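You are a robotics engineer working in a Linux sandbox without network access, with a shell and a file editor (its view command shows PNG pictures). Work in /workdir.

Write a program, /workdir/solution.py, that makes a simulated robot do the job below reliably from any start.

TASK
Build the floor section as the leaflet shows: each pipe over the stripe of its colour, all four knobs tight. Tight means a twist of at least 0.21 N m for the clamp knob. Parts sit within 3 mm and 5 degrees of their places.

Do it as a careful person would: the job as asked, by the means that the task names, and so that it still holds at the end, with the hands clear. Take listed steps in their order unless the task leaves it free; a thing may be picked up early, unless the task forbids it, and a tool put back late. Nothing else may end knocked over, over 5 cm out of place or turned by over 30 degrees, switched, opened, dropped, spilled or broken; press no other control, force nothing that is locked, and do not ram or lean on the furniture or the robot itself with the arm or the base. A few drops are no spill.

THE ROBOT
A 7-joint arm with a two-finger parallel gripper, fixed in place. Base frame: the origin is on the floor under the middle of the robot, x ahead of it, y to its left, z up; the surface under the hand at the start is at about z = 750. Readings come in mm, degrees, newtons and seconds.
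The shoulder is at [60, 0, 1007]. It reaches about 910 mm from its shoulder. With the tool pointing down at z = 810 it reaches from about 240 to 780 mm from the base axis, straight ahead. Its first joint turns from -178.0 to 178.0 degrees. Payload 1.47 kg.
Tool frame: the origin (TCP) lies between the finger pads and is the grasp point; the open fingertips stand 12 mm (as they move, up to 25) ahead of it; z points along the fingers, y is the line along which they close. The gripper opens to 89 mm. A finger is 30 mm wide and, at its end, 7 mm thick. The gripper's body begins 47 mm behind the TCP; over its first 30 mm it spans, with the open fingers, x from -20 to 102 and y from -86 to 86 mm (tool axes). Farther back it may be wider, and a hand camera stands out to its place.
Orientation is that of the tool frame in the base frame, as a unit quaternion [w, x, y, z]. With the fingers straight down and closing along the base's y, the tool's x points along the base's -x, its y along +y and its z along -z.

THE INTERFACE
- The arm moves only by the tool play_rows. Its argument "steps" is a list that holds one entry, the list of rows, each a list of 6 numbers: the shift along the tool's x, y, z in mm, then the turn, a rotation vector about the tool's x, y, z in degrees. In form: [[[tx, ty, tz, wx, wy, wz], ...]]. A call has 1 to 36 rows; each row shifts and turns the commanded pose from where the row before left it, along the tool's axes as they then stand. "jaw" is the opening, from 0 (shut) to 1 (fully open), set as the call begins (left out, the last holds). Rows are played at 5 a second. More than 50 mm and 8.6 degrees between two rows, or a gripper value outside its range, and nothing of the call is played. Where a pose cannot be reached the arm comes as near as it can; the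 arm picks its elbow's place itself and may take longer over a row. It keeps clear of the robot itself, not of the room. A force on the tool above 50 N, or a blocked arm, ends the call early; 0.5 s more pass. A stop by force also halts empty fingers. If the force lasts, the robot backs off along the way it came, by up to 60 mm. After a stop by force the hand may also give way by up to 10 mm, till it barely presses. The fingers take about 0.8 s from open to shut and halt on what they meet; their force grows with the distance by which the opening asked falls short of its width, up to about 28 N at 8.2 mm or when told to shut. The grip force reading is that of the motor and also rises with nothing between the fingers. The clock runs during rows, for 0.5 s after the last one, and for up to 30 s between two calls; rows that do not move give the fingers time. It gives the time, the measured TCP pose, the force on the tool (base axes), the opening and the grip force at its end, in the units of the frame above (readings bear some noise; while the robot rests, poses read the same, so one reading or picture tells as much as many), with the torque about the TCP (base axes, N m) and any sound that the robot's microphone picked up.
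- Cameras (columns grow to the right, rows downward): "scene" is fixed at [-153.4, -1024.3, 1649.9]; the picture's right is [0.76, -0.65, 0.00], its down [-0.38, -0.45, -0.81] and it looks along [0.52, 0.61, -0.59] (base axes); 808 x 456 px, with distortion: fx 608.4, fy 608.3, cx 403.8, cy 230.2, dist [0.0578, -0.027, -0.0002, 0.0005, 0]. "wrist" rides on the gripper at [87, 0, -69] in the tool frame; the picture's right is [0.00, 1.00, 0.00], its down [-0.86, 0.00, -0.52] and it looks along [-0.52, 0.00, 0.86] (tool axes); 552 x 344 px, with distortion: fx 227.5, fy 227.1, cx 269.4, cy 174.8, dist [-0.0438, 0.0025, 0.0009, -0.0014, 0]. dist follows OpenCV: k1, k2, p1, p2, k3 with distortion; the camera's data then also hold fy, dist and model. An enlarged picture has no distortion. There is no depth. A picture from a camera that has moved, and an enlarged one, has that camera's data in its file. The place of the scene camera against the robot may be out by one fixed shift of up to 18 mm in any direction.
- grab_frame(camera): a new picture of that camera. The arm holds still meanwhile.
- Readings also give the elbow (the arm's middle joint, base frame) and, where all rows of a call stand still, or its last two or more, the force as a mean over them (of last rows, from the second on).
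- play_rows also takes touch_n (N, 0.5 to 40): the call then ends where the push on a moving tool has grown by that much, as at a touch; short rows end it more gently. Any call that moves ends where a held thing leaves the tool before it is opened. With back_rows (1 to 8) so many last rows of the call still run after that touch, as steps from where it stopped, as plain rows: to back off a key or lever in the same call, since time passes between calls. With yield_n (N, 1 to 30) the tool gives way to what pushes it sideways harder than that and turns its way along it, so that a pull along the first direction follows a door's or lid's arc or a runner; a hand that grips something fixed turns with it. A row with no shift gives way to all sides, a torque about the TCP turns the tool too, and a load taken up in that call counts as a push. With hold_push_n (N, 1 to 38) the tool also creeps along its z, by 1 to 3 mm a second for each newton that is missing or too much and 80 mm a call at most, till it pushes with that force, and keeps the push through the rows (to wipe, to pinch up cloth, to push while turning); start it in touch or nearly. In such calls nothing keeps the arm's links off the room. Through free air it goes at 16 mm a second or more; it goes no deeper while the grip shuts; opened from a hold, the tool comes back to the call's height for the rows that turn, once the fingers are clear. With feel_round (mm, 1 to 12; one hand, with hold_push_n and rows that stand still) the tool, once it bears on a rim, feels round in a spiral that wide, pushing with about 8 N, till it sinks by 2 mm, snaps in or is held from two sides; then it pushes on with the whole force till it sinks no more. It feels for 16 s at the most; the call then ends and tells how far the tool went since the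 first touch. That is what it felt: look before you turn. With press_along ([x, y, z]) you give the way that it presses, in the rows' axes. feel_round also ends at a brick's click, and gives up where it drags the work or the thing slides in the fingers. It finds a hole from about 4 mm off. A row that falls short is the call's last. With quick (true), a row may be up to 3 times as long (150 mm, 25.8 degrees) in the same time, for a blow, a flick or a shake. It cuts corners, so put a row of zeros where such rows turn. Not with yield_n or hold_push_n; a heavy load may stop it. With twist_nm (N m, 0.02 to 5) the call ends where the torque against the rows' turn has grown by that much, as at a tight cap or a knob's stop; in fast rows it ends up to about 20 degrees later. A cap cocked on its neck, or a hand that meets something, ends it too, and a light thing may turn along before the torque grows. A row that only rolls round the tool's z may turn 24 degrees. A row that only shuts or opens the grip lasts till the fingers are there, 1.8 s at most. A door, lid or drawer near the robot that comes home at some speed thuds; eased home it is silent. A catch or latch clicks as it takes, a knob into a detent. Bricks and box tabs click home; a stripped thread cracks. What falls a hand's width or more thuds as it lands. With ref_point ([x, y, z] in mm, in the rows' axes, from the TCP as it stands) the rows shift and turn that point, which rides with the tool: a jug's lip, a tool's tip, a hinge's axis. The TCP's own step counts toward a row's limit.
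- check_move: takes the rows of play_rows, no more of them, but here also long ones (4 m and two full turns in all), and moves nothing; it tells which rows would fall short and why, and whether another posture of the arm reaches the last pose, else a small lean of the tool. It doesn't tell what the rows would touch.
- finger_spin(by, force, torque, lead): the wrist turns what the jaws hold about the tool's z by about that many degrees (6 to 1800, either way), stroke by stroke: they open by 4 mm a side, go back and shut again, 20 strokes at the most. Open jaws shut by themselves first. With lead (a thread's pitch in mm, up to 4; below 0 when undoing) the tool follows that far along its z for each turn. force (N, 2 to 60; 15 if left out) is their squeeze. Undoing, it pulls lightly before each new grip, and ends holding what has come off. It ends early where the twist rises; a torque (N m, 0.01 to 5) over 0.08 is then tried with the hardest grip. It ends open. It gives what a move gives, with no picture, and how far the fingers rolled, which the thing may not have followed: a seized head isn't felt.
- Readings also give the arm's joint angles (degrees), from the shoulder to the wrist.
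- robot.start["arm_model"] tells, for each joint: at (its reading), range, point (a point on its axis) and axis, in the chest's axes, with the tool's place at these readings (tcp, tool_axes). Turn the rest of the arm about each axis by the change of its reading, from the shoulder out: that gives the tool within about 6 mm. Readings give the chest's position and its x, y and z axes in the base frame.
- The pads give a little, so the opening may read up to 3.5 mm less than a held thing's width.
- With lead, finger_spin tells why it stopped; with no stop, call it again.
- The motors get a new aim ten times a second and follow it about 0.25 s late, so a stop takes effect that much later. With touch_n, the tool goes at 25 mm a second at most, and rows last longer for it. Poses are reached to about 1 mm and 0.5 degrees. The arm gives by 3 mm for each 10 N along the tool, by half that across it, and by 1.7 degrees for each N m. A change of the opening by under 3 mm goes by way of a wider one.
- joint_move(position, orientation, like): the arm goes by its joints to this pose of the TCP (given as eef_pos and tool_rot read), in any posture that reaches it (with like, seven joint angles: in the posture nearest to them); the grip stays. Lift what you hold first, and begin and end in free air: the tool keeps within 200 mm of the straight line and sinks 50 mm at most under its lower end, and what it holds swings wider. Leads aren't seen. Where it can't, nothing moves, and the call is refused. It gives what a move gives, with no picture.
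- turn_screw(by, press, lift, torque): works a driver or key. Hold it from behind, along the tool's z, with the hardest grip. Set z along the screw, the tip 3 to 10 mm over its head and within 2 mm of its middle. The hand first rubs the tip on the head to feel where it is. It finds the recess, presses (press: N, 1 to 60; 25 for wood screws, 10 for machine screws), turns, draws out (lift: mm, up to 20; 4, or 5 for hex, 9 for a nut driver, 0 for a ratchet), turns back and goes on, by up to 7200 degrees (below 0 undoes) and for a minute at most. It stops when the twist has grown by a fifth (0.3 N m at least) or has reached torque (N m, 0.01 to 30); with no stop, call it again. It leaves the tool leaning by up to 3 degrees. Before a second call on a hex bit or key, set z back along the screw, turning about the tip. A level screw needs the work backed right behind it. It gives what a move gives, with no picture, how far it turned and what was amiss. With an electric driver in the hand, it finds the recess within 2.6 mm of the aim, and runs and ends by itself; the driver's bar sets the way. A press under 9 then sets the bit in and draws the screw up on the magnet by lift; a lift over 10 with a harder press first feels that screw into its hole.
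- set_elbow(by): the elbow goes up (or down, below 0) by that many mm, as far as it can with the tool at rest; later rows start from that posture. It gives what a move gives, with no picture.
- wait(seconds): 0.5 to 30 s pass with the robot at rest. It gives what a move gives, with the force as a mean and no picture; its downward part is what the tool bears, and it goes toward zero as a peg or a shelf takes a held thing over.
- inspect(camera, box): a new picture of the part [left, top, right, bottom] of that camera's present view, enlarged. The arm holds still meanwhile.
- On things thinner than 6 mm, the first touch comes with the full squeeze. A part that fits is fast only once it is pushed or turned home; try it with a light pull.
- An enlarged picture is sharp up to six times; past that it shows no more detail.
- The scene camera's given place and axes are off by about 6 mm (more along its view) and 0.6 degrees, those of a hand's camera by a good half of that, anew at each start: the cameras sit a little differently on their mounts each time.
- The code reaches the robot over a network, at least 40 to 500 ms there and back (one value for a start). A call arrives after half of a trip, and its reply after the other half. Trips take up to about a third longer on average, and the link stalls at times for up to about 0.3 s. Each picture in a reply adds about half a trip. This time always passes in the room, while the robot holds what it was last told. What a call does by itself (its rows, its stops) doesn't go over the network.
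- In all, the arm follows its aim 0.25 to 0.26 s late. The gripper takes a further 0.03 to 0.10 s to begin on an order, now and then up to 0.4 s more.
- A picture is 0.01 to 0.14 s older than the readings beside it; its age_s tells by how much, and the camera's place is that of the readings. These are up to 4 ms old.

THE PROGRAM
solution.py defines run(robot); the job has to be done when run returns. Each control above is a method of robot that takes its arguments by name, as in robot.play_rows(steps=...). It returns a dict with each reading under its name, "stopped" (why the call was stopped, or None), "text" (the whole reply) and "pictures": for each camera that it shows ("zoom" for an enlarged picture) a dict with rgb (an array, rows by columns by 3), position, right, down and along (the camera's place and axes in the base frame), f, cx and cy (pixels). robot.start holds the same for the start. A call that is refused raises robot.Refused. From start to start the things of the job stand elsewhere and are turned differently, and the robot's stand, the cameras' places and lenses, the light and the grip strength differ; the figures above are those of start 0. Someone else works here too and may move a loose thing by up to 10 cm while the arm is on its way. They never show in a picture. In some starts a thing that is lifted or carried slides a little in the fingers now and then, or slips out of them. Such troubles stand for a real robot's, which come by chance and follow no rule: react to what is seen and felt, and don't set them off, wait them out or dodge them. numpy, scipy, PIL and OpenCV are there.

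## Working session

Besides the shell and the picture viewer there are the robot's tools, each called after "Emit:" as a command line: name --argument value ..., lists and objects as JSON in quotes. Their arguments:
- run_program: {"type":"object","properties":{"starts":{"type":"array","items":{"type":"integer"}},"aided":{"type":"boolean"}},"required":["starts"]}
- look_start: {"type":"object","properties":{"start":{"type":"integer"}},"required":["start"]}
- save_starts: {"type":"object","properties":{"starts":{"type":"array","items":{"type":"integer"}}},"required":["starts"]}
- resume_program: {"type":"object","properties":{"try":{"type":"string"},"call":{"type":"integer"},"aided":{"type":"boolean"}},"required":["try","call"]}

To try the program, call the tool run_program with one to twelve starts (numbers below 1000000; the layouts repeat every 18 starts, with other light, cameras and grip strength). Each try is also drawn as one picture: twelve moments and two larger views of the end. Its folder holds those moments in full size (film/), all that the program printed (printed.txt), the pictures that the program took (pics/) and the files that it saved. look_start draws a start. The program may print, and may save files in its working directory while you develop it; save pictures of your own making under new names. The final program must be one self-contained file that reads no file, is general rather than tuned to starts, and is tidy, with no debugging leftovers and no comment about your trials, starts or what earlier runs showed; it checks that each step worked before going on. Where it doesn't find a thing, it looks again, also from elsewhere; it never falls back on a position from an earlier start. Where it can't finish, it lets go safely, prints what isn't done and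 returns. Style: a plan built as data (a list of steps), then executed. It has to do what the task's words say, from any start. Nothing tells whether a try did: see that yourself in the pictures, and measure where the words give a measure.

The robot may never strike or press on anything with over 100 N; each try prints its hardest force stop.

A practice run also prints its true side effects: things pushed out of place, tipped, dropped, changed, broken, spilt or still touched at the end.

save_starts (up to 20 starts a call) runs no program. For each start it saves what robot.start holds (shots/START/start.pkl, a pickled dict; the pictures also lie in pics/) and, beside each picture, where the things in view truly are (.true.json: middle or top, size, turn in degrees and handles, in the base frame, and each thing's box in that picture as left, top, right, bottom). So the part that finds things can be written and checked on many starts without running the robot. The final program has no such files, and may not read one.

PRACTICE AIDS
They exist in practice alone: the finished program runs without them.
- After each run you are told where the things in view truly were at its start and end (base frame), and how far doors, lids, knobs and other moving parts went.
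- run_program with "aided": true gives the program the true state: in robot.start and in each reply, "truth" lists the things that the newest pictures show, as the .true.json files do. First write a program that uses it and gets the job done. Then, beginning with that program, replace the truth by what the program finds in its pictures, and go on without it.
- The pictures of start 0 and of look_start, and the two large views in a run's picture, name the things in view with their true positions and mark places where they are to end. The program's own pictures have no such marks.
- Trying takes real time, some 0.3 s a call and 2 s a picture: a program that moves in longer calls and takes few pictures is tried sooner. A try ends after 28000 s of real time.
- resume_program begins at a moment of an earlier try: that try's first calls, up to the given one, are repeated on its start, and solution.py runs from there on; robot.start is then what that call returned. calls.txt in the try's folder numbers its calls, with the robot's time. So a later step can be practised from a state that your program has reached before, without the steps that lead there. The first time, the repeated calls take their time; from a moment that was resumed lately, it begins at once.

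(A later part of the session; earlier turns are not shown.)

```bash
cd /workdir; ls; wc -l src/*.py; cat exp/build.sh; cat exp/d1.py; cat exp/drop.py
```

```text
__pycache__
data
exp
pics
runs
shots
solution.py
src
src_v017
src_v019
src_v021
src_v021b
src_v023
start0
   167 src/00_head.py
   175 src/10_arm.py
   274 src/20_vision.py
   212 src/30_parts.py
   129 src/33_colour.py
   342 src/35_find.py
   412 src/40_scene.py
   285 src/50_rig.py
   387 src/60_build.py
  2383 total
cd /workdir; cat src/*.py "$@" > solution.py; python3 -m py_compile solution.py

_SEED='c'; _SKIP=0; ATTEMPTS=9
_CHANCE=lambda step: {DOWEL:0.2,JOIST:0.25,GUARD:0.3,BATTEN:0.25,KNOB:0.25}.get(step.kind,0.25)
_pr=print
def print(*a):
    _pr(*a) if 'SKIPPED' in str(a[0]) or __import__('sys').exc_info()[0] not in (None,Trouble) or 'Not done' in str(a[0]) else _spy.say('PRINT '+' '.join(map(str,a)))

# ---- practice harness: lets go of a part at a random row of its carry
import random as _random
_drop={'plan':{},'left':None,'rng':None}
_play=Arm.play
def _dplay(s,poses,opening=None,**o):
    b=_spy.b
    if b and b.rig.held and _drop['left'] is not None and not o and opening is None:
        if _drop['left']<len(poses):
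            k=_drop['left']; _drop['left']=None; r=_drop['rng']
            if k>0 and not _play(s,poses[:k]): return False
            here=s.aim; low=apply(here,b.planner.load)[:,2].min()-b.scene.floor
            amount=min(1,low/80)*(3 if max(b.rig.held.kind.size)>100 else 12)
            _play(s,between(here,here@frame(rotation=turn([r.uniform(-12,12)*min(1,low/80),r.uniform(-amount,amount),0])),9))
            _play(s,[s.aim]*4,min(89,s.opening+r.choice([3.2,5,12])))
            _play(s,between(s.aim,shifted(here,UP*25),12)+[shifted(here,UP*25)]*2,0)
            s.lately=shifted(here,[r.gauss(0,35),r.gauss(0,35),0])
            _spy.say(f'DROPPED {b.rig.held.kind.name} from {(here@b.rig.held.pose)[:3,3]}')
            s.stopped='harness: the held thing left the tool'
            return False
        _drop['left']-=len(poses)
    return _play(s,poses,opening,**o)
Arm.play=_dplay
_take=Builder.take
def _dtake(s,move):
    if _drop['rng'] is None: _drop['rng']=_random.Random(str(s.rig.robot.start['eef_pos'])+str(s.rig.focal)+_SEED)
    _drop['left']=None; r=_drop['rng']; step=_drop.get('step')
    if step and step.name not in _drop['plan'] and move.part.kind is step.kind:
        _drop['plan'][step.name]=1
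        if r.random()<_CHANCE(step):
            try: n=len(s.planner.route(s.planner.raised(move.grip.on(move.part.pose)),s.planner.raised(move.target@move.grip.pose)))
            except Trouble: n=6
            _drop['left']=r.randint(4,7+n)
    _take(s,move)
Builder.take=_dtake
_fit=Builder.fit
def _dfit(s,step):
    _drop['step']=step
    try: return _fit(s,step)
    finally: _drop['left']=None
Builder.fit=_dfit
_exec=Builder.execute
def _dexec(s,plan):
    for _ in range(_SKIP+1):
        _exec(s,plan)
        if not s.undone(plan): break
        print('SKIPPED',s.undone(plan)[0].name); s.passed.add(s.undone(plan)[0])
Builder.execute=_dexec
```

```bash
cd /workdir; cat src/60_build.py
```

```text
# ----------------------------------------------------------------------------- building

ATTEMPTS = 16      # for each step
PITCH = 1.25       # of the studs' thread
TIGHT = 0.32       # N m, with a margin over what the task asks
PECKS = [(0, 0), (1.1, 0), (-1.1, 0), (0, 1.1), (0, -1.1), (2.2, 0), (-2.2, 0)]  # along and across the pads
SLIDES = [(0, 0), (3, 0), (6, 0), (0, 4), (0, -4), (3, 4), (3, -4), (0, 9), (0, -9)]  # of a part in the fingers: down, round


def squared(pose, kind):
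    """The pose of a part in the tool after the pads have centred it and turned it parallel to themselves."""
    rotation = pose[:3, :3]
    if not (kind.round and abs(rotation[1, 2]) < 0.3):
        across = rotation[:, np.abs(rotation[1]).argmax()]
        rotation = turn(np.degrees(np.cross(across * np.sign(across[1]), [0, 1, 0]))) @ rotation
    return frame(pose[:3, 3] * [1, 0, 1], rotation)


class Builder:
    """Carries out a plan. Each action of a step is a method, which raises Trouble where it goes wrong."""

    def __init__(self, robot):
        self.rig = Rig(robot)
        self.arm, self.scene, self.planner = self.rig.arm, self.rig.scene, self.rig.planner
        self.surveyor = Surveyor(self.rig)
        self.failures = (Trouble, robot.Refused, ValueError, ArithmeticError, LookupError, cv2.error)
        self.passed = set()  # the steps done that seat no part
        self.origin = None   # the pose that the held part was taken from

    def undone(self, plan):
        return [step for step in plan if step not in self.scene.built and step not in self.passed]

    def execute(self, plan):
        """Works at the first step that is not done, for as long as there is one and it has attempts left."""
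        attempts = collections.Counter()
        while self.undone(plan) and attempts[step := self.undone(plan)[0]] < ATTEMPTS:
            attempts[step] += 1
            try:
                getattr(self, step.action)(step)
            except self.failures as trouble:
                print(f"{step.action} {step.name}: {trouble}")
                self.recover(step)
            if step not in self.undone(plan):
                print(f"{step.action} {step.name}: done")

    # ---- choosing a part

    def fit(self, step):
        """Seats a part for the step, or else makes one move that must come before that."""
        scene, kind = self.scene, step.kind
        if not scene.of_kind(kind):
            self.surveyor.hunt(kind)
        parts = sorted(scene.of_kind(kind), key=lambda part: apart(part.pose, scene.base))
        if not parts:
            raise Trouble("no such part is to be seen")
        for part in parts:
            if scene.in_place(step, part.pose, PLAY):
                scene.loose.remove(part)
                return self.check_seat(step)
        if self.make_room(step):
            return None
        near = Box(scene.base, (-170, -115, -30), (170, 115, 200))
        parts = [part for part in parts if near.distance(part.pose[:3, 3]) < 0] or parts
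        seats, moves = [scene.base @ step.seat @ turn_by for turn_by in kind.turns()], []
        for part in parts:
            moves += filter(None, [self.planner.best_move(part, seats, kind.drop, kind is KNOB)])
            if moves and moves[-1].cost < 4:
                break
        return self.seat(step, min(moves, key=lambda move: move.cost)) if moves else self.shift(parts)

    def make_room(self, step):
        """Moves aside a part that would be hemmed in once this step is done. True if there was one."""
        scene, planner = self.scene, self.planner
        coming = step.kind.box(scene.base @ step.seat)
        for part in scene.loose:
            if (part.kind is not step.kind and coming.distance(part.box().corners).min() < 200
                    and not planner.can_grip(part, scene.section() + [coming], 6) and planner.can_grip(part, scene.section(), 6)):
                move = planner.way_round(part)
                if move:
                    self.move_aside(move)
                    return True
        return False

    def shift(self, parts):
        """Sets one of the parts, or else one that is in their way, down on a free spot."""
        for part in itertools.chain(parts, filter(None, map(self.planner.blocker, parts))):
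            move = self.planner.way_round(part)
            if move:
                return self.move_aside(move)
        self.doubt(parts[0], "the hand can't get at the part")

    def doubt(self, part, reason):
        """Gives up what is known of the part, looks for it anew and ends the attempt."""
        self.scene.loose.remove(part)
        self.scene.refuted.append(part)
        self.surveyor.search(part.pose[:3, 3])
        raise Trouble(reason)

    def move_aside(self, move):
        self.check_bare(move.part, move.target)
        self.take(move)
        self.set_down(move.target)

    def check_bare(self, part, spot):
        half = np.divide(part.kind.size, 2) + 10
        patch = apply(spot, shell(-half, half, 4)) * [1, 1, 0] + UP * self.scene.floor
        view = self.rig.look(patch, 1.3 * viewing_distance(part.kind))
        if view:
            patch = patch[~hidden(view.eye, patch, self.scene.boxes())]
            if len(patch) and table_like(view.colour(patch) - view.brightness() - self.scene.table_colour) > 0.97:
                return
        self.scene.taken.append(part.kind.box(spot))
        raise Trouble("the spot chosen for a new grip is not bare")

    # ---- taking and letting go

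    def aim_at(self, move):
        """The tool's pose for the grip, after a fresh look at the part; None if it isn't seen there."""
        part, pose = move.part, move.grip.on(move.part.pose)
        view = self.rig.look(part.box(8).corners, viewing_distance(part.kind), yaw_of(pose))
        if view is None:
            return pose
        fit = Finder([view], self.scene, part).refit(part)
        self.debug = fit
        if fit.count < 12:
            return pose
        if fit.support < 0.5:
            return None
        if part.kind.round and abs(part.pose[2, 2]) > 0.9:
            fit.pose[:3, :3] = part.pose[:3, :3]
        part.pose = fit.pose
        return move.grip.on(part.pose)

    def take(self, move):
        rig, arm, scene = self.rig, self.arm, self.scene
        part, grip, kind = move.part, move.grip, move.part.kind
        pose = self.aim_at(move)
        if pose is None:
            self.doubt(part, "the part is not where it was seen before")
        rig.travel(pose, grip.opening)
        short = rig.lower(pose, max(kind.depth + 20, scene.floor + 95 - pose[2, 3]))
        if short > 3:
            scene.missed.append(pose)
            self.doubt(part, f"the hand touched something {short:.0f} mm above the grip")
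        arm.grip(0)
        if abs(arm.opening - grip.width) > 3.5:
            scene.missed.append(pose)
            closed_at = arm.opening
            arm.grip(grip.opening)
            self.doubt(part, f"the fingers closed to {closed_at:.0f} mm, not to {grip.width:.0f}")
        scene.loose.remove(part)
        self.origin = part.pose
        rig.hold(Part(kind, squared(inverse(arm.pose) @ part.pose, kind)))
        rig.rise()

    def check_hold(self, beside=np.zeros((0, 3))):
        """Sees how the part sits in the fingers now. Gives the view, which also shows the points `beside`."""
        rig, held, kind = self.rig, self.rig.held, self.rig.held.kind
        points = apply(self.arm.pose, np.clip(held.box(8).corners, [-45, -60, -60], [105, 60, 60]))
        view = rig.shoot(np.vstack([points, beside]), bare=False)
        fingers = [Box(view.tool, np.subtract(low, 1), np.add(high, 1)) for low, high in finger_blocks(self.arm.opening)]
        pose, axes = view.tool @ held.pose, view.tool[:3, :3]
        pads = apply(view.tool, [0, 0, tip_length(self.arm.opening) - kind.depth / 2])
        fits = [settle([view], kind.look.anywhere(), shifted(nudged(pose, np.eye(6)[4] * angle, axes, pads), -UP * sag),
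                       [0.1, 0.2, 3, 0, 2, 0], 1.5, axes, fingers, pads) for sag, angle in SLIDES]
        fit = max(fits, key=lambda fit: fit.support + 0.12 * (fit is fits[0]))
        self.debug = (fits[0], fit, fit is not fits[0])
        if fit.support < 0.45:
            raise Trouble("the part is not to be made out in the fingers")
        rig.hold(Part(kind, inverse(view.tool) @ fit.pose))
        return view

    def let_go(self):
        self.arm.grip(min(self.arm.opening + 1 + RELEASE, FULL_OPENING))
        self.rig.hold(None)
        self.rig.rise()

    def set_down(self, spot):
        """Puts the held part down at the spot. Unless it stands upright there, it is looked at anew."""
        rig, held = self.rig, self.rig.held
        goal = spot @ inverse(held.pose)
        rig.travel(goal)
        short = rig.lower(shifted(goal, -3 * UP), 40, 2)
        placed = frame([*(self.arm.pose @ held.pose)[:2, 3], spot[2, 3]], spot[:3, :3])
        self.scene.loose.append(Part(held.kind, placed, spot[2, 2] > 0.995 and short < 8))
        self.let_go()
        self.surveyor.confirm()

    def recover(self, step=None):
        """Gets the hand free and clear after a failed attempt, and looks for a part that it has lost."""
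        rig, arm, lately = self.rig, self.arm, self.arm.lately
        for remedy in (self.put_back, self.put_down_here):
            try:
                if rig.held:
                    arm.play([arm.aim] * 3)
                if rig.held and arm.opening < 3:
                    self.find_lost(step, lately @ rig.held.pose)
                elif rig.held:
                    remedy()
                return rig.rise()
            except self.failures as trouble:
                print(f"while getting clear: {trouble}")
                lately = arm.lately
        return None

    def put_back(self):
        self.scene.missed.append(self.origin @ inverse(self.rig.held.pose))
        self.set_down(self.origin)

    def put_down_here(self):
        held = self.rig.held
        below = self.arm.aim[2, 3] - apply(self.arm.aim, np.vstack([self.planner.load, HAND_CORNERS]))[:, 2].min()
        self.rig.press(self.scene.floor + below, 2)
        self.scene.loose.append(Part(held.kind, self.arm.pose @ held.pose, False))
        self.let_go()
        self.surveyor.confirm()

    def find_lost(self, step, pose):
        """Looks for the part that left the fingers at about that pose: in its seat, under the pose, where it was taken."""
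        kind = self.rig.held.kind
        self.rig.hold(None)
        lost = self.scene.missing(kind)
        if step and step.kind is kind and kind is not KNOB and apart(pose, self.scene.base @ step.seat) < 15:
            return self.check_seat(step)
        for place in (pose[:3, 3] * [1, 1, 0], self.origin[:3, 3]):
            if self.scene.missing(kind) >= lost:
                self.surveyor.search(place)
        return None

    # ---- seating

    def seat(self, step, move):
        variant = inverse(self.scene.base) @ move.target
        self.take(move)
        self.insert(step, variant)
        if step.kind is not KNOB:
            self.let_go()
            self.check_seat(step)
        elif self.screw_down():
            self.scene.built[step] = Part(KNOB, step.seat)
        else:
            self.surveyor.search((self.scene.base @ step.seat)[:3, 3], 220)
            raise Trouble("the knob does not take on its thread")

    def insert(self, step, variant):
        """Brings the held part over its seat and down into it."""
        rig, arm, scene, kind = self.rig, self.arm, self.scene, step.kind
        for _ in range(3):
            rig.travel(scene.base @ variant @ inverse(rig.held.pose))
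            if not self.surveyor.track_base():
                continue
            seat, target = scene.base @ step.seat, scene.base @ variant
            view = self.check_hold()
            if kind is DOWEL:
                hover = shifted(target @ inverse(rig.held.pose), UP * (kind.entry + 20))
                rig.free_move(between(arm.aim, hover, 25) + [hover] * 2)
                view = self.check_hold(apply(seat, ring(12, 0)))
                hole = locate([view], HOLE, seat, [3, 3, 0, 0, 0, 0], [0.5] * 6, screens=[kind.box(view.tool @ rig.held.pose)])
                self.debug = (hole, seat)
                if hole.support > 0.6 and hole.count > 12:
                    target = shifted(target, hole.pose[:3, 3] - seat[:3, 3])
            if self.peck(target @ inverse(rig.held.pose), kind):
                return self.centre(target) if kind in (*PIPES, GUARD) else None
        raise Trouble("it does not go in")

    def peck(self, goal, kind):
        """Presses the held part down at the goal and, where it is blocked, a little to each side. True once it is in."""
        rig, arm = self.rig, self.arm
        hover, axes = shifted(goal, UP * (kind.entry + 4)), turn([0, 0, yaw_of(goal)])
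        if rig.lower(hover, 12) > 2:
            return False
        for offset in PECKS:
            spot = shifted(hover, axes @ [*offset, 0])
            if any(offset):
                rig.free_move(between(arm.aim, frame([*arm.aim[:2, 3], hover[2, 3]], arm.aim[:3, :3]), 5))
            arm.home_in(spot)
            rig.press(goal[2, 3] + (kind is KNOB) * 5 - 2, 7)
            gap = arm.pose[2, 3] - goal[2, 3]
            if kind is not KNOB and 1.5 < gap < kind.entry - 1:
                rig.press(goal[2, 3] - 2, 9)
                gap = arm.pose[2, 3] - goal[2, 3]
            self.note(f"peck {offset} gap {gap:.1f}")
            if gap < 13 and self.catch_thread() if kind is KNOB else gap <= max(kind.drop + 1.3, 6):
                return True
        return False

    def catch_thread(self):
        """Gives the held knob a first turn under a light push. True if it then withstands a light pull."""
        arm = self.arm
        resting = frame([*arm.aim[:2, 3], arm.pose[2, 3]], arm.aim[:3, :3])
        rolled = [shifted(resting @ turned([0, 0, angle]), -2 * UP) for angle in (0, 0, 20, 40, 60, 60)]
        arm.play(rolled + [shifted(rolled[-1], 5 * UP)] * 4)
        caught = arm.force[2] < -2.2
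        self.note(f"pull {arm.force[2]:.1f} rose {arm.pose[2, 3] - resting[2, 3]:.1f}")
        arm.play([shifted(rolled[-1], UP * (1 if caught else 7))])
        return caught

    def centre(self, target):
        """Eases off, and slides the held pipe or guard along its seat by what the hand has strayed."""
        arm, along = self.arm, target[:3, 0]
        for rise in (max(arm.pose[2, 3] - arm.aim[2, 3], 0) + 0.5, 0, 0):
            miss = (target - arm.pose @ self.rig.held.pose)[:3, 3] @ along
            self.note(f"centre {miss:.1f}")
            if abs(miss) < 0.6:
                return
            arm.play([shifted(arm.aim, UP * rise), shifted(arm.aim, UP * rise + along * np.clip(miss, -3, 3))])

    def note(self, text):
        pass

    def check_seat(self, step):
        """Looks at the part in the step's seat. If it is out of place it counts as loose again."""
        scene, kind = self.scene, step.kind
        part = Part(kind, scene.base @ step.seat)
        scene.loose.append(part)
        for heading in yaw_of(self.arm.aim) + np.array([0, 90, -90]):
            view = self.rig.look(part.box(8).corners, viewing_distance(kind), heading)
            self.surveyor.track_base()
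            fit = scene.seat_fit(step, [view] if view else [], part)
            if fit.support >= 0.6:
                break
        if fit.support < 0.6:
            self.doubt(part, "the part is not to be seen in its place")
        part.pose = fit.pose
        if not scene.in_place(step, fit.pose, PLAY * (2 if kind in (DOWEL, JOIST, BATTEN, KNOB) else 1)):
            raise Trouble(f"the part sits {apart(fit.pose, scene.base @ step.seat):.1f} mm from its place")
        scene.loose.remove(part)
        scene.built[step] = Part(kind, step.seat if kind.round else inverse(scene.base) @ fit.pose)

    # ---- the knobs and the last look

    def screw_down(self):
        """Spins the knob under the hand till it is tight. True if the twist rose to the torque."""
        self.rig.hold(None)
        for _ in range(5):
            self.arm.spin(by=1440, lead=PITCH, torque=TIGHT)
            tight = "torque asked for" in self.arm.text
            if tight:
                break
        self.rig.rise()
        return tight

    def tighten(self, step):
        """Tries a knob again, now that the whole section has settled under all four."""
        rig, scene = self.rig, self.scene
        fitted = next(other for other in scene.built if other.name == step.name)
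        knob = scene.built.pop(fitted)
        try:
            part = Part(KNOB, scene.base @ knob.pose)
            move = self.planner.best_move(part, [part.pose], straight=True)
            pose = move and self.aim_at(move)
        finally:
            scene.built[fitted] = knob
        if pose is None:
            self.surveyor.track_base()
            raise Trouble("the knob is not to be seen or reached")
        rig.travel(pose, move.grip.opening)
        if rig.lower(pose, 20) > 3:
            scene.missed.append(pose)
            raise Trouble("the hand touched something above the knob")
        self.arm.home_in(pose)
        self.arm.grip(0)
        if not self.screw_down():
            raise Trouble("the twist does not rise")
        self.passed.add(step)

    def inspect(self, step):
        """Looks the whole section over. What is out of its seat becomes a step to do again."""
        seated = len(self.scene.built)
        self.surveyor.search(self.scene.base[:3, 3] + 60 * UP)
        if len(self.scene.built) == seated:
            self.passed.add(step)


def run(robot):
    builder, plan = Builder(robot), leaflet_plan()
    try:
        builder.surveyor.begin()
        builder.execute(plan)
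        builder.recover()
        builder.arm.move(shifted(builder.arm.aim, 40 * UP))
    except builder.failures as trouble:
        print(trouble)
    undone = ", ".join(f"{step.action} {step.name}" for step in builder.undone(plan))
    print(f"Not done: {undone}" if undone else "The floor section is built.")
```

```bash
cd /workdir; cat src/40_scene.py
```

```text
# ----------------------------------------------------------------------------- what is known of the table

PLAY = 2.3  # how far from its place a part is accepted


class Scene:
    def __init__(self, shoulder):
        self.base = None      # the pose of the base's top face
        self.floor = TABLE
        self.table_colour = None
        self.palette = Palette()
        self.table_outline = None  # the lines round a convex area that is surely table
        self.leaflet = []     # boxes
        self.fixtures = []    # boxes
        self.taken = []       # boxes round spots that were seen not to be bare
        self.loose = []       # parts
        self.built = {}       # for each step that is done its part, with the pose in the base's axes
        self.refuted = []     # parts that a closer look or a grip did not bear out
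        self.missed = []      # tool poses at which a grip failed
        self.column = [Box(frame(shoulder), (-68, -68, -300), (68, 68, -70)),
                       Box(frame(shoulder), (-75, -100, -70), (75, 100, 70))]

    def set_leaflet(self, pose, margin):
        """The leaflet leans back on its stand; the pose is that of its lower edge."""
        wide = 210 + margin
        self.leaflet = [Box(pose @ frame(rotation=turn([0, 30, 0])), (-margin, -wide, 0), (60, wide, 300 + margin)),
                        Box(pose, (70, -wide, 0), (400, wide, 120)), Box(pose, (150, -wide, 0), (400, wide, 265))]

    def base_box(self):
        return Box(self.base, (-150, -95, -BASE_THICKNESS), (150, 95, 0))

    def things(self, *without):
        """All that is known to stand on the table, as pairs of a material and a box."""
        found = [("leaflet", box) for box in self.leaflet] + [("fixture", box) for box in self.fixtures]
        found += [(part.kind, part.box()) for part in self.loose if part not in without]
        return found + self.section_things()

    def section_things(self):
        if self.base is None:
            return []
        found = [("base", self.base_box())] + [(y, Box(self.base, (-100, y - 6, -1), (100, y + 6, 0.1))) for y in STRIPE_ROWS]
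        found += [("stud", Box(self.base, (x - r, y - r, 0), (x + r, y + r, top)))
                  for x, y in STUDS for r, top in ((4, STUD_HEIGHT), (7, 7))]
        return found + [(part.kind, part.kind.box(self.base @ part.pose)) for part in self.built.values()]

    def section(self):
        """Boxes round the base, its studs and what is built on it."""
        return [box for _, box in self.section_things()]

    def section_look(self):
        return Look(BASE.lines + [line.placed(part.pose) for part in self.built.values() if not part.kind.look.either
                                  for line in part.kind.look.lines])

    def levels(self, kind):
        """The heights at which a part of that kind is apt to lie flat."""
        return [self.floor] + [self.base[2, 3]] * (max(kind.size) < 100)

    def level_under(self, point):
        on_base = (np.abs(apply(inverse(self.base), point)[..., :2]) < [150, 95]).all(axis=-1)
        return np.where(on_base, self.base[2, 3], self.floor)

    def boxes(self, *without):
        return [box for _, box in self.things(*without)]

    def of_kind(self, kind):
        return [part for part in self.loose if part.kind is kind]

    def placed(self, kind):
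        """All known parts of that kind, loose or built, with their poses in the room."""
        return self.of_kind(kind) + [Part(kind, self.base @ part.pose) for part in self.built.values() if part.kind is kind]

    def missing(self, kind):
        return KIT[kind] - len(self.placed(kind))

    def add_missing(self, views, chart, kinds=KIT):
        for kind in filter(self.missing, kinds):
            self.loose += Finder(views, self).find(kind, chart, self.missing(kind))

    def learn(self, views):
        """Takes the table's extent and the colours of all things from what is known to stand on it."""
        self.table_outline = ConvexHull(np.vstack([box.corners[:, :2] for box in self.boxes()[len(self.leaflet):]])).equations
        self.palette.learn(views, self)

    def review(self, views, chart):
        """Brings what is known of the chart's area up to date with the views."""
        if chart.covers(self.base):
            self.review_base(views)
        for part in sorted(self.loose, key=lambda part: -math.prod(part.kind.size)):
            if chart.covers(part.pose):
                self.review_part(part, views)
        self.add_missing(views, chart)
        if chart.covers(self.base) and not any(map(self.missing, KIT)):
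            self.review_built(views)
            self.add_missing(views, chart)

    def review_base(self, views):
        look, boxes = self.section_look(), self.boxes()
        still = settle(views, look, self.base, [2, 2, 0, 0, 0, 1], 1.5, screens=boxes)
        moved = locate(views, look, self.base, [12, 12, 0, 0, 0, 4], [1.5, 1.5, 1, 1, 1, 1], screens=boxes)
        fit = moved if moved.support > still.support + 0.1 else still
        if fit.support > 0.6 and fit.count > 300:
            self.base = fit.pose

    def review_part(self, part, views):
        """A part that no longer fits is sought round its place, and forgotten unless its colour is still there."""
        finder, place = Finder(views, self, part), part.pose[:3, 3]
        fit = finder.refit(part)
        if fit.count <= 40:
            return
        if fit.support > 0.75:
            part.pose = fit.pose
            return
        self.loose.remove(part)
        reach = max(part.kind.size) / 2 + 20
        found = finder.find(part.kind, Chart(views, place[:2] - reach, place[:2] + reach, self.leaflet), 1, [fit.pose])
        if found:
            found[0].sure |= part.sure and length(found[0].pose[:3, 3] - place) < 4
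        elif Evidence(views, self, part.kind).fill(views, part.pose) > 0.35:
            found = [part]
        self.loose += found

    def review_built(self, views):
        """Pipes and guards can be knocked out of their seats; those count as loose again, and so do the guards on such a pipe."""
        for step in [step for step in self.built if step.kind in (*PIPES, GUARD)]:
            part = self.built.pop(step)
            fit = self.seat_fit(step, views)
            if fit.count < 100 or (fit.support > 0.45 and self.in_place(step, fit.pose, PLAY + 0.3)):
                self.built[step] = part
            elif fit.support > 0.7:
                self.loose.append(Part(step.kind, fit.pose))
        if sum(step.kind in PIPES for step in self.built) < len(PIPES):
            self.loose += [Part(GUARD, self.base @ self.built.pop(step).pose) for step in list(self.built) if step.kind is GUARD]

    def seat_fit(self, step, views, *without):
        swing, stride = {KNOB: (30, 4), DOWEL: (0, 1)}.get(step.kind, (3, 1))
        seat, along = self.base @ step.seat, 18 if step.kind in (*PIPES, GUARD) else 6
        return locate(views, step.kind.look.anywhere(), seat, [along, 4.5, 0, 0, 0, swing], [0.75, 0.75, 1, 1, 1, stride],
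                      seat[:3, :3], self.boxes(*without), [6, 6, 0, 0, 0, swing])

    def in_place(self, step, pose, play):
        seat = self.base @ step.seat
        askew = 0 if step.kind.round else abs(wrap(yaw_of(pose) - yaw_of(seat), 180))
        return apart(pose, seat) < play and askew < 1.5 * play and abs(pose[2, 3] - seat[2, 3]) < 3 and pose[2, 2] > 0.995

    def free_spots(self, part, chain, rest, room, most=8):
        """Poses on the table near the part, turned as `rest` but for their yaw, with about so much room all round."""
        boxes = self.boxes(part) + self.taken + self.column + [Box(self.base, (-190, -115, -30), (190, 115, 0))]
        half = np.divide(part.kind.size, 2)
        outline = apply(rest, shell(-half, half, 20))
        places = [np.array([x, y, self.floor - outline[:, 2].min()]) for x in range(200, 800, 20) for y in range(-600, 700, 20)]
        places = sorted((place for place in places if 280 < chain.radius(place) < 660),
                        key=lambda place: length(place - part.pose[:3, 3]))
        yaws = [0] if part.kind.round and abs(rest[2, 2]) > 0.9 else range(0, 180, 15)
        spots = []
        for gap in (room, room * 0.7, room * 0.5):
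            for place in np.array(places)[clearance(np.array(places), boxes, gap) >= gap]:
                for pose in (level(place, yaw) for yaw in yaws):
                    points = apply(pose, outline)
                    if (not any(apart(pose, spot) < 50 and abs(wrap(yaw_of(pose) - yaw_of(spot), 180)) < 40 for spot in spots)
                            and apart(pose, part.pose) > 20 and self.on_table(points).all()
                            and clearance(points, boxes, gap).min() >= gap):
                        spots.append(pose)
                if len(spots) >= most:
                    return spots
        return spots

    def on_table(self, points):
        """Which of the points are surely over the table."""
        return (points[..., :2] @ self.table_outline[:, :2].T + self.table_outline[:, 2] < 0).all(axis=-1)


# ----------------------------------------------------------------------------- planning grips and ways

TILTS = (0, 10, -10, 20, -20, 30, -30, 40, 50, 60)
RELEASE = 6  # the fingers let go by opening this much wider than the part


@dataclass
class Grip:
    pose: np.ndarray  # of the tool, in the part's axes
    roll: np.ndarray  # the turn of that pose round a pipe while it is taken
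    width: float
    opening: float
    cost: float

    def on(self, part_pose):
        return part_pose @ self.roll @ self.pose


@dataclass
class Move:
    part: Part
    grip: Grip
    target: np.ndarray
    cost: float


def way_out(pose):
    """The steepest way up that keeps to the plane of the pads."""
    return unit(UP - pose[:3, 1] * pose[2, 1])


def grips(part, scene):
    """All the ways to take hold of the part from above, as it rests."""
    kind, axes = part.kind, part.pose[:3, :3]
    rising = int(np.abs(axes[2]).argmax())
    up, height, fallen = np.eye(3)[rising] * np.sign(axes[2, rising]), kind.size[rising], axes[2, 2] < 0.7
    depth, lengthwise = (max(kind.depth, 20), kind.ends or kind.offsets) if fallen else (kind.depth, kind.offsets)
    if kind.round and rising == 2:
        sides = [(turn([0, 0, yaw])[:, 0], kind.size[0], (0,)) for yaw in range(0, 360, 15)]
    else:
        sides = [(np.eye(3)[along] * sign, kind.size[across], lengthwise if kind.size[along] == max(kind.size) else (0, 9, -9))
                 for along, across in itertools.permutations({0, 1, 2} - {rising}) if kind.size[across] <= 80
                 for sign in (1, -1)]
    sunk = min(depth * 0.4, height / 2) if height > 16 else height / 2  # the middle of the touch, under the top
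    under = scene.level_under(part.pose[:3, 3]) + 1
    for (along, width, offsets), tilt, spare, roll in itertools.product(sides, TILTS, (14, 7), kind.rolls):
        rotation = np.c_[along, np.cross(along, up), -up] @ turn([0, tilt, 0])
        tips = np.vstack([corners(*block) for block in finger_blocks(width)[:4]])
        for rank, offset in enumerate(offsets):
            touch = along * offset + up * (height / 2 - sunk)
            pose = frame(touch - rotation[:, 2] * (tip_length(width) - depth + sunk), rotation)
            pose = shifted(pose, up * np.clip(under - apply(part.pose @ pose, tips)[:, 2].min(), 0, 20))
            cost = max(tilt, -1.5 * tilt) / 10 + (tilt != 0) + rank + (14 - spare) / 5 + 3 * (width > 60) + abs(roll) / 12
            cost += 6 * sum(abs((part.pose @ pose)[:3, 1] @ missed[:3, 1]) > 0.9 and apart(part.pose @ pose, missed) < 15
                            for missed in scene.missed)
            yield Grip(pose, frame(rotation=turn([roll, 0, 0])), width, min(width + spare, FULL_OPENING), cost)


class Planner:
    """Finds grips, viewpoints and ways that the arm reaches and that keep clear of what is known."""

    def __init__(self, chain, scene):
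        self.chain, self.scene = chain, scene
        self.load = np.zeros((0, 3))  # points on the part in the hand, in tool axes

    def raised(self, pose):
        """The pose, lifted till hand and load pass over what is under them and round about."""
        scene = self.scene
        points = apply(pose, np.vstack([self.load, HAND_CORNERS]))
        tall = [part.box() for part in scene.loose if part.box().high[2] > scene.floor + 70]
        if scene.base is not None:
            tall.append(Box(scene.base, (-160, -95, 0), (160, 95, STUD_HEIGHT + 3)))
        needed = np.full(len(points), scene.floor + 85)
        for box in tall:
            beside = np.linalg.norm(np.maximum(np.maximum(box.low - points, points - box.high)[:, :2], 0), axis=1)
            needed = np.maximum(needed, box.high[2] + 22 - np.maximum(beside - 35, 0))
        return shifted(pose, UP * max(0.0, (needed - points[:, 2]).max()))

    def arm_is_clear(self, joints):
        elbow, wrist = self.chain.forward(joints)[1][3:5]
        return clearance(np.linspace(elbow, wrist, 8), self.scene.leaflet, 70).min() >= 70

    def strain(self, pose, opening, boxes):
        """The cost of coming down to the pose: infinite if it is out of reach or the hand would touch anything."""
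        tips, rest = (apply(pose, points) for points in hand_points(opening))
        if tips[:, 2].min() < self.scene.floor - 0.5 or rest[:, 2].min() < self.scene.floor + 6:
            return math.inf
        tip_gap, gap = 6.0, 12.0
        for back, rise in ((0, 0), (20, 0), (20, 25), (20, 70)):
            shift = way_out(pose) * back + UP * rise
            tip_gap, gap = clearance(tips + shift, boxes, tip_gap).min(), clearance(rest + shift, boxes, gap).min()
            if tip_gap < 0.5 or gap < 3.5:
                return math.inf
        joints = self.chain.solve(pose)
        if joints is None or not self.arm_is_clear(joints) or self.chain.solve(self.raised(pose), joints) is None:
            return math.inf
        return (joints[6] / 110) ** 2 + (6 - tip_gap) / 3 + (12 - gap) / 4

    def cover(self, part, without=None):
        """A part that would be lifted along with this one, or None."""
        scene = self.scene
        bars = [Part(bar.kind, scene.base @ bar.pose) for bar in scene.built.values() if bar.kind.size[0] >= 300]
        return next((other for other in scene.loose + bars if other not in (part, without) and part.lies_under(other.box())), None)

    def grip_cost(self, part, grip, boxes):
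        pose = grip.on(part.pose)
        if clearance(apply(pose, hand_points(grip.width)[0]), boxes, 1).min() < 0.3:
            return math.inf
        return grip.cost + self.strain(pose, grip.opening, boxes + [part.box(-3)])

    def passable(self, move):
        """Whether there is a way for the hand with the part in it."""
        half, grip, load = np.divide(move.part.kind.size, 2), move.grip, self.load
        self.load = apply(inverse(grip.pose), shell(-half, half, 20))
        try:
            ends = self.raised(grip.on(move.part.pose)), self.raised(move.target @ grip.pose)
            return all(self.chain.solve(end) is not None for end in ends) and self.route(*ends) is not None
        except Trouble:
            return False
        finally:
            self.load = load

    def best_move(self, part, targets, drop=0.0, straight=False, without=None):
        """The best grip that takes the part to one of the targets, or None. `straight`: the hand ends upright."""
        boxes = self.scene.boxes(part, without) + self.scene.column
        if self.cover(part, without) or not len(targets):
            return None
        best, known, targets = Move(part, None, None, math.inf), {}, np.array(targets)
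        for grip in sorted(grips(part, self.scene), key=lambda grip: grip.cost):
            if grip.cost >= best.cost - 1:
                break
            ends = targets @ grip.pose + np.outer(np.eye(4)[2], np.eye(4)[3]) * drop
            fit = np.flatnonzero((-ends[:, 2, 2] > (0.999 if straight else 0.45)) & (np.abs(ends[:, 2, 1]) < 0.6))
            cost = self.grip_cost(part, grip, boxes) if len(fit) else math.inf
            for i in fit if cost < best.cost else ():
                key = (np.round(ends[i], 2) + 0.0).tobytes()
                if key not in known:
                    known[key] = self.strain(ends[i], grip.width + RELEASE, boxes) + 4 * abs(ends[i, 2, 1])
                move = Move(part, grip, targets[i], cost + known[key])
                if move.cost < best.cost and self.passable(move):
                    best = move
        return best if best.grip else None

    def can_grip(self, part, boxes, most=math.inf):
        """Whether the boxes leave a grip on the part that costs no more than that."""
        return any(self.grip_cost(part, grip, boxes) < most for grip in grips(part, self.scene) if grip.cost < most)

    def moves_to(self, part, rest, sames, without, most):
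        """Moves that leave the part turned as `rest`, after one of the turns `sames`, on a spot with plenty of room."""
        for spot in self.scene.free_spots(without or part, self.chain, rest, 100, most):
            targets = [spot @ turned([0, 0, yaw]) @ rest @ same for same in sames for yaw in range(0, 360, 90 if part.kind.round else 180)]
            yield self.best_move(part, targets, without=without)

    def standing(self, part, without=None):
        """A move that stands the part upright on a free spot."""
        for room in (45, 100):
            spots = self.scene.free_spots(without or part, self.chain, AS_IT_IS, room)
            move = self.best_move(part, [spot @ same for spot in spots for same in part.kind.turns()], without=without)
            if move:
                return move
        return None

    def righting(self, part, without=None):
        """The same, or else a move to a rest from which the next move stands it upright."""
        kind, move = part.kind, self.standing(part, without)
        if move or not kind.stopover or part.pose[2, 2] > 0.7:
            return move
        moves = filter(None, self.moves_to(part, turned(kind.stopover), kind.turns(), without, 6))
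        return next((move for move in moves if self.standing(Part(kind, move.target), without or part)), None)

    def way_round(self, part):
        """A move that rights the part, or else takes it as it lies to where that can be done."""
        if self.cover(part) or not self.can_grip(part, self.scene.boxes(part)):
            return None
        move = self.righting(part)
        if move or part.upright():
            return move
        for aside in filter(None, self.moves_to(part, frame(rotation=flattened(part.pose)[:3, :3]), [AS_IT_IS], None, 6)):
            if self.righting(Part(part.kind, aside.target), part):
                return aside
            move = move or aside
        return move or next(filter(None, self.moves_to(part, frame(rotation=part.pose[:3, :3]), [AS_IT_IS], None, 3)), None)

    def blocker(self, part):
        """A loose part that lies on this one, or but for which it could be gripped; or None."""
        scene = self.scene
        if self.cover(part) in scene.loose:
            return self.cover(part)
        others = sorted(scene.loose, key=lambda other: other.box().distance(part.box().corners).min())
        return next((other for other in others[:5] if other is not part and self.can_grip(part, scene.boxes(part, other))), None)

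    def air(self, pose):
        """How far hand and load are from the tall things."""
        points = apply(pose, np.vstack([self.load, hand_points(0)[0][::5], *hand_points(60)]))
        return clearance(points, self.scene.leaflet + self.scene.column).min()

    def viewpoint(self, target, distance, heading, aslant=0):
        """A pose from which the camera looks down on the target, `aslant` degrees off the vertical; or None."""
        bearing = self.chain.bearing(target)
        options = itertools.product((heading, bearing, bearing - 50, bearing + 50), range(-24, 49, 8), (19, 8, 30), (1, 0.8))

        def cost(option):
            way, tilt, slant, share = option
            return (abs(wrap(way - heading)) / 50 + abs(slant - tilt - aslant) / 12 + abs(tilt) / 16
                    + abs(slant - 19) / 5 + 10 * (1 - share))

        for way, tilt, slant, share in sorted(options, key=cost):
            rotation = pointing(way, tilt)
            ray = rotation @ turn([0, -slant, 0])[:, 2]
            pose = self.raised(frame(target - ray * distance * share - rotation @ CAMERA, rotation))
            joints = self.chain.solve(pose) if self.air(pose) > 20 else None
            if joints is not None and abs(joints[6]) < 160 and self.arm_is_clear(joints):
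                return pose
        return None

    def route(self, start, goal):
        """Rows from one raised pose to another, swinging round the robot and, if need be, drawing in on the way."""
        first, last = self.chain.polar(start), self.chain.polar(goal)
        gap = min(15, self.air(start) - 2, self.air(goal) - 2)
        ahead = self.chain.bearing(self.scene.leaflet[0].pose[:3, 3]) if self.scene.leaflet else 0
        rings = (0, 999), (0, 660), (300, 560), (340, 460), (340, 380)
        for lean, aside, (inner, outer) in itertools.product((1, 0), (0, 8, 16), rings):
            wide = [end + np.eye(6)[1] * aside * np.sign(end[1] - ahead) * (end[0] > outer) for end in (first, last)]
            drawn_in = [np.r_[np.clip(end[0], inner, outer), end[1:4], lean * end[4:]] for end in wide]
            stops = [first, wide[0], *drawn_in, wide[1], last]
            path, joints = [start], None
            for a, b in zip(stops, stops[1:]):
                change = b - a
                way = length([change[0], math.radians(change[1]) * max(a[0], b[0]), change[2]])
                count = math.ceil(max(way / 44, (abs(change[1] + change[3]) + length(change[4:])) / 7.5) - 1e-6)
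                for i in range(1, count + 1):
                    path += between(path[-1], self.raised(self.chain.from_polar(a + change * i / count)), 49, 8.4)
            for pose in path[1:-1]:
                joints = self.chain.solve(pose, joints)
                if joints is None or self.air(pose) < gap or not self.arm_is_clear(joints):
                    break
            else:
                return path[1:]
        raise Trouble("there is no clear way for the hand")
```

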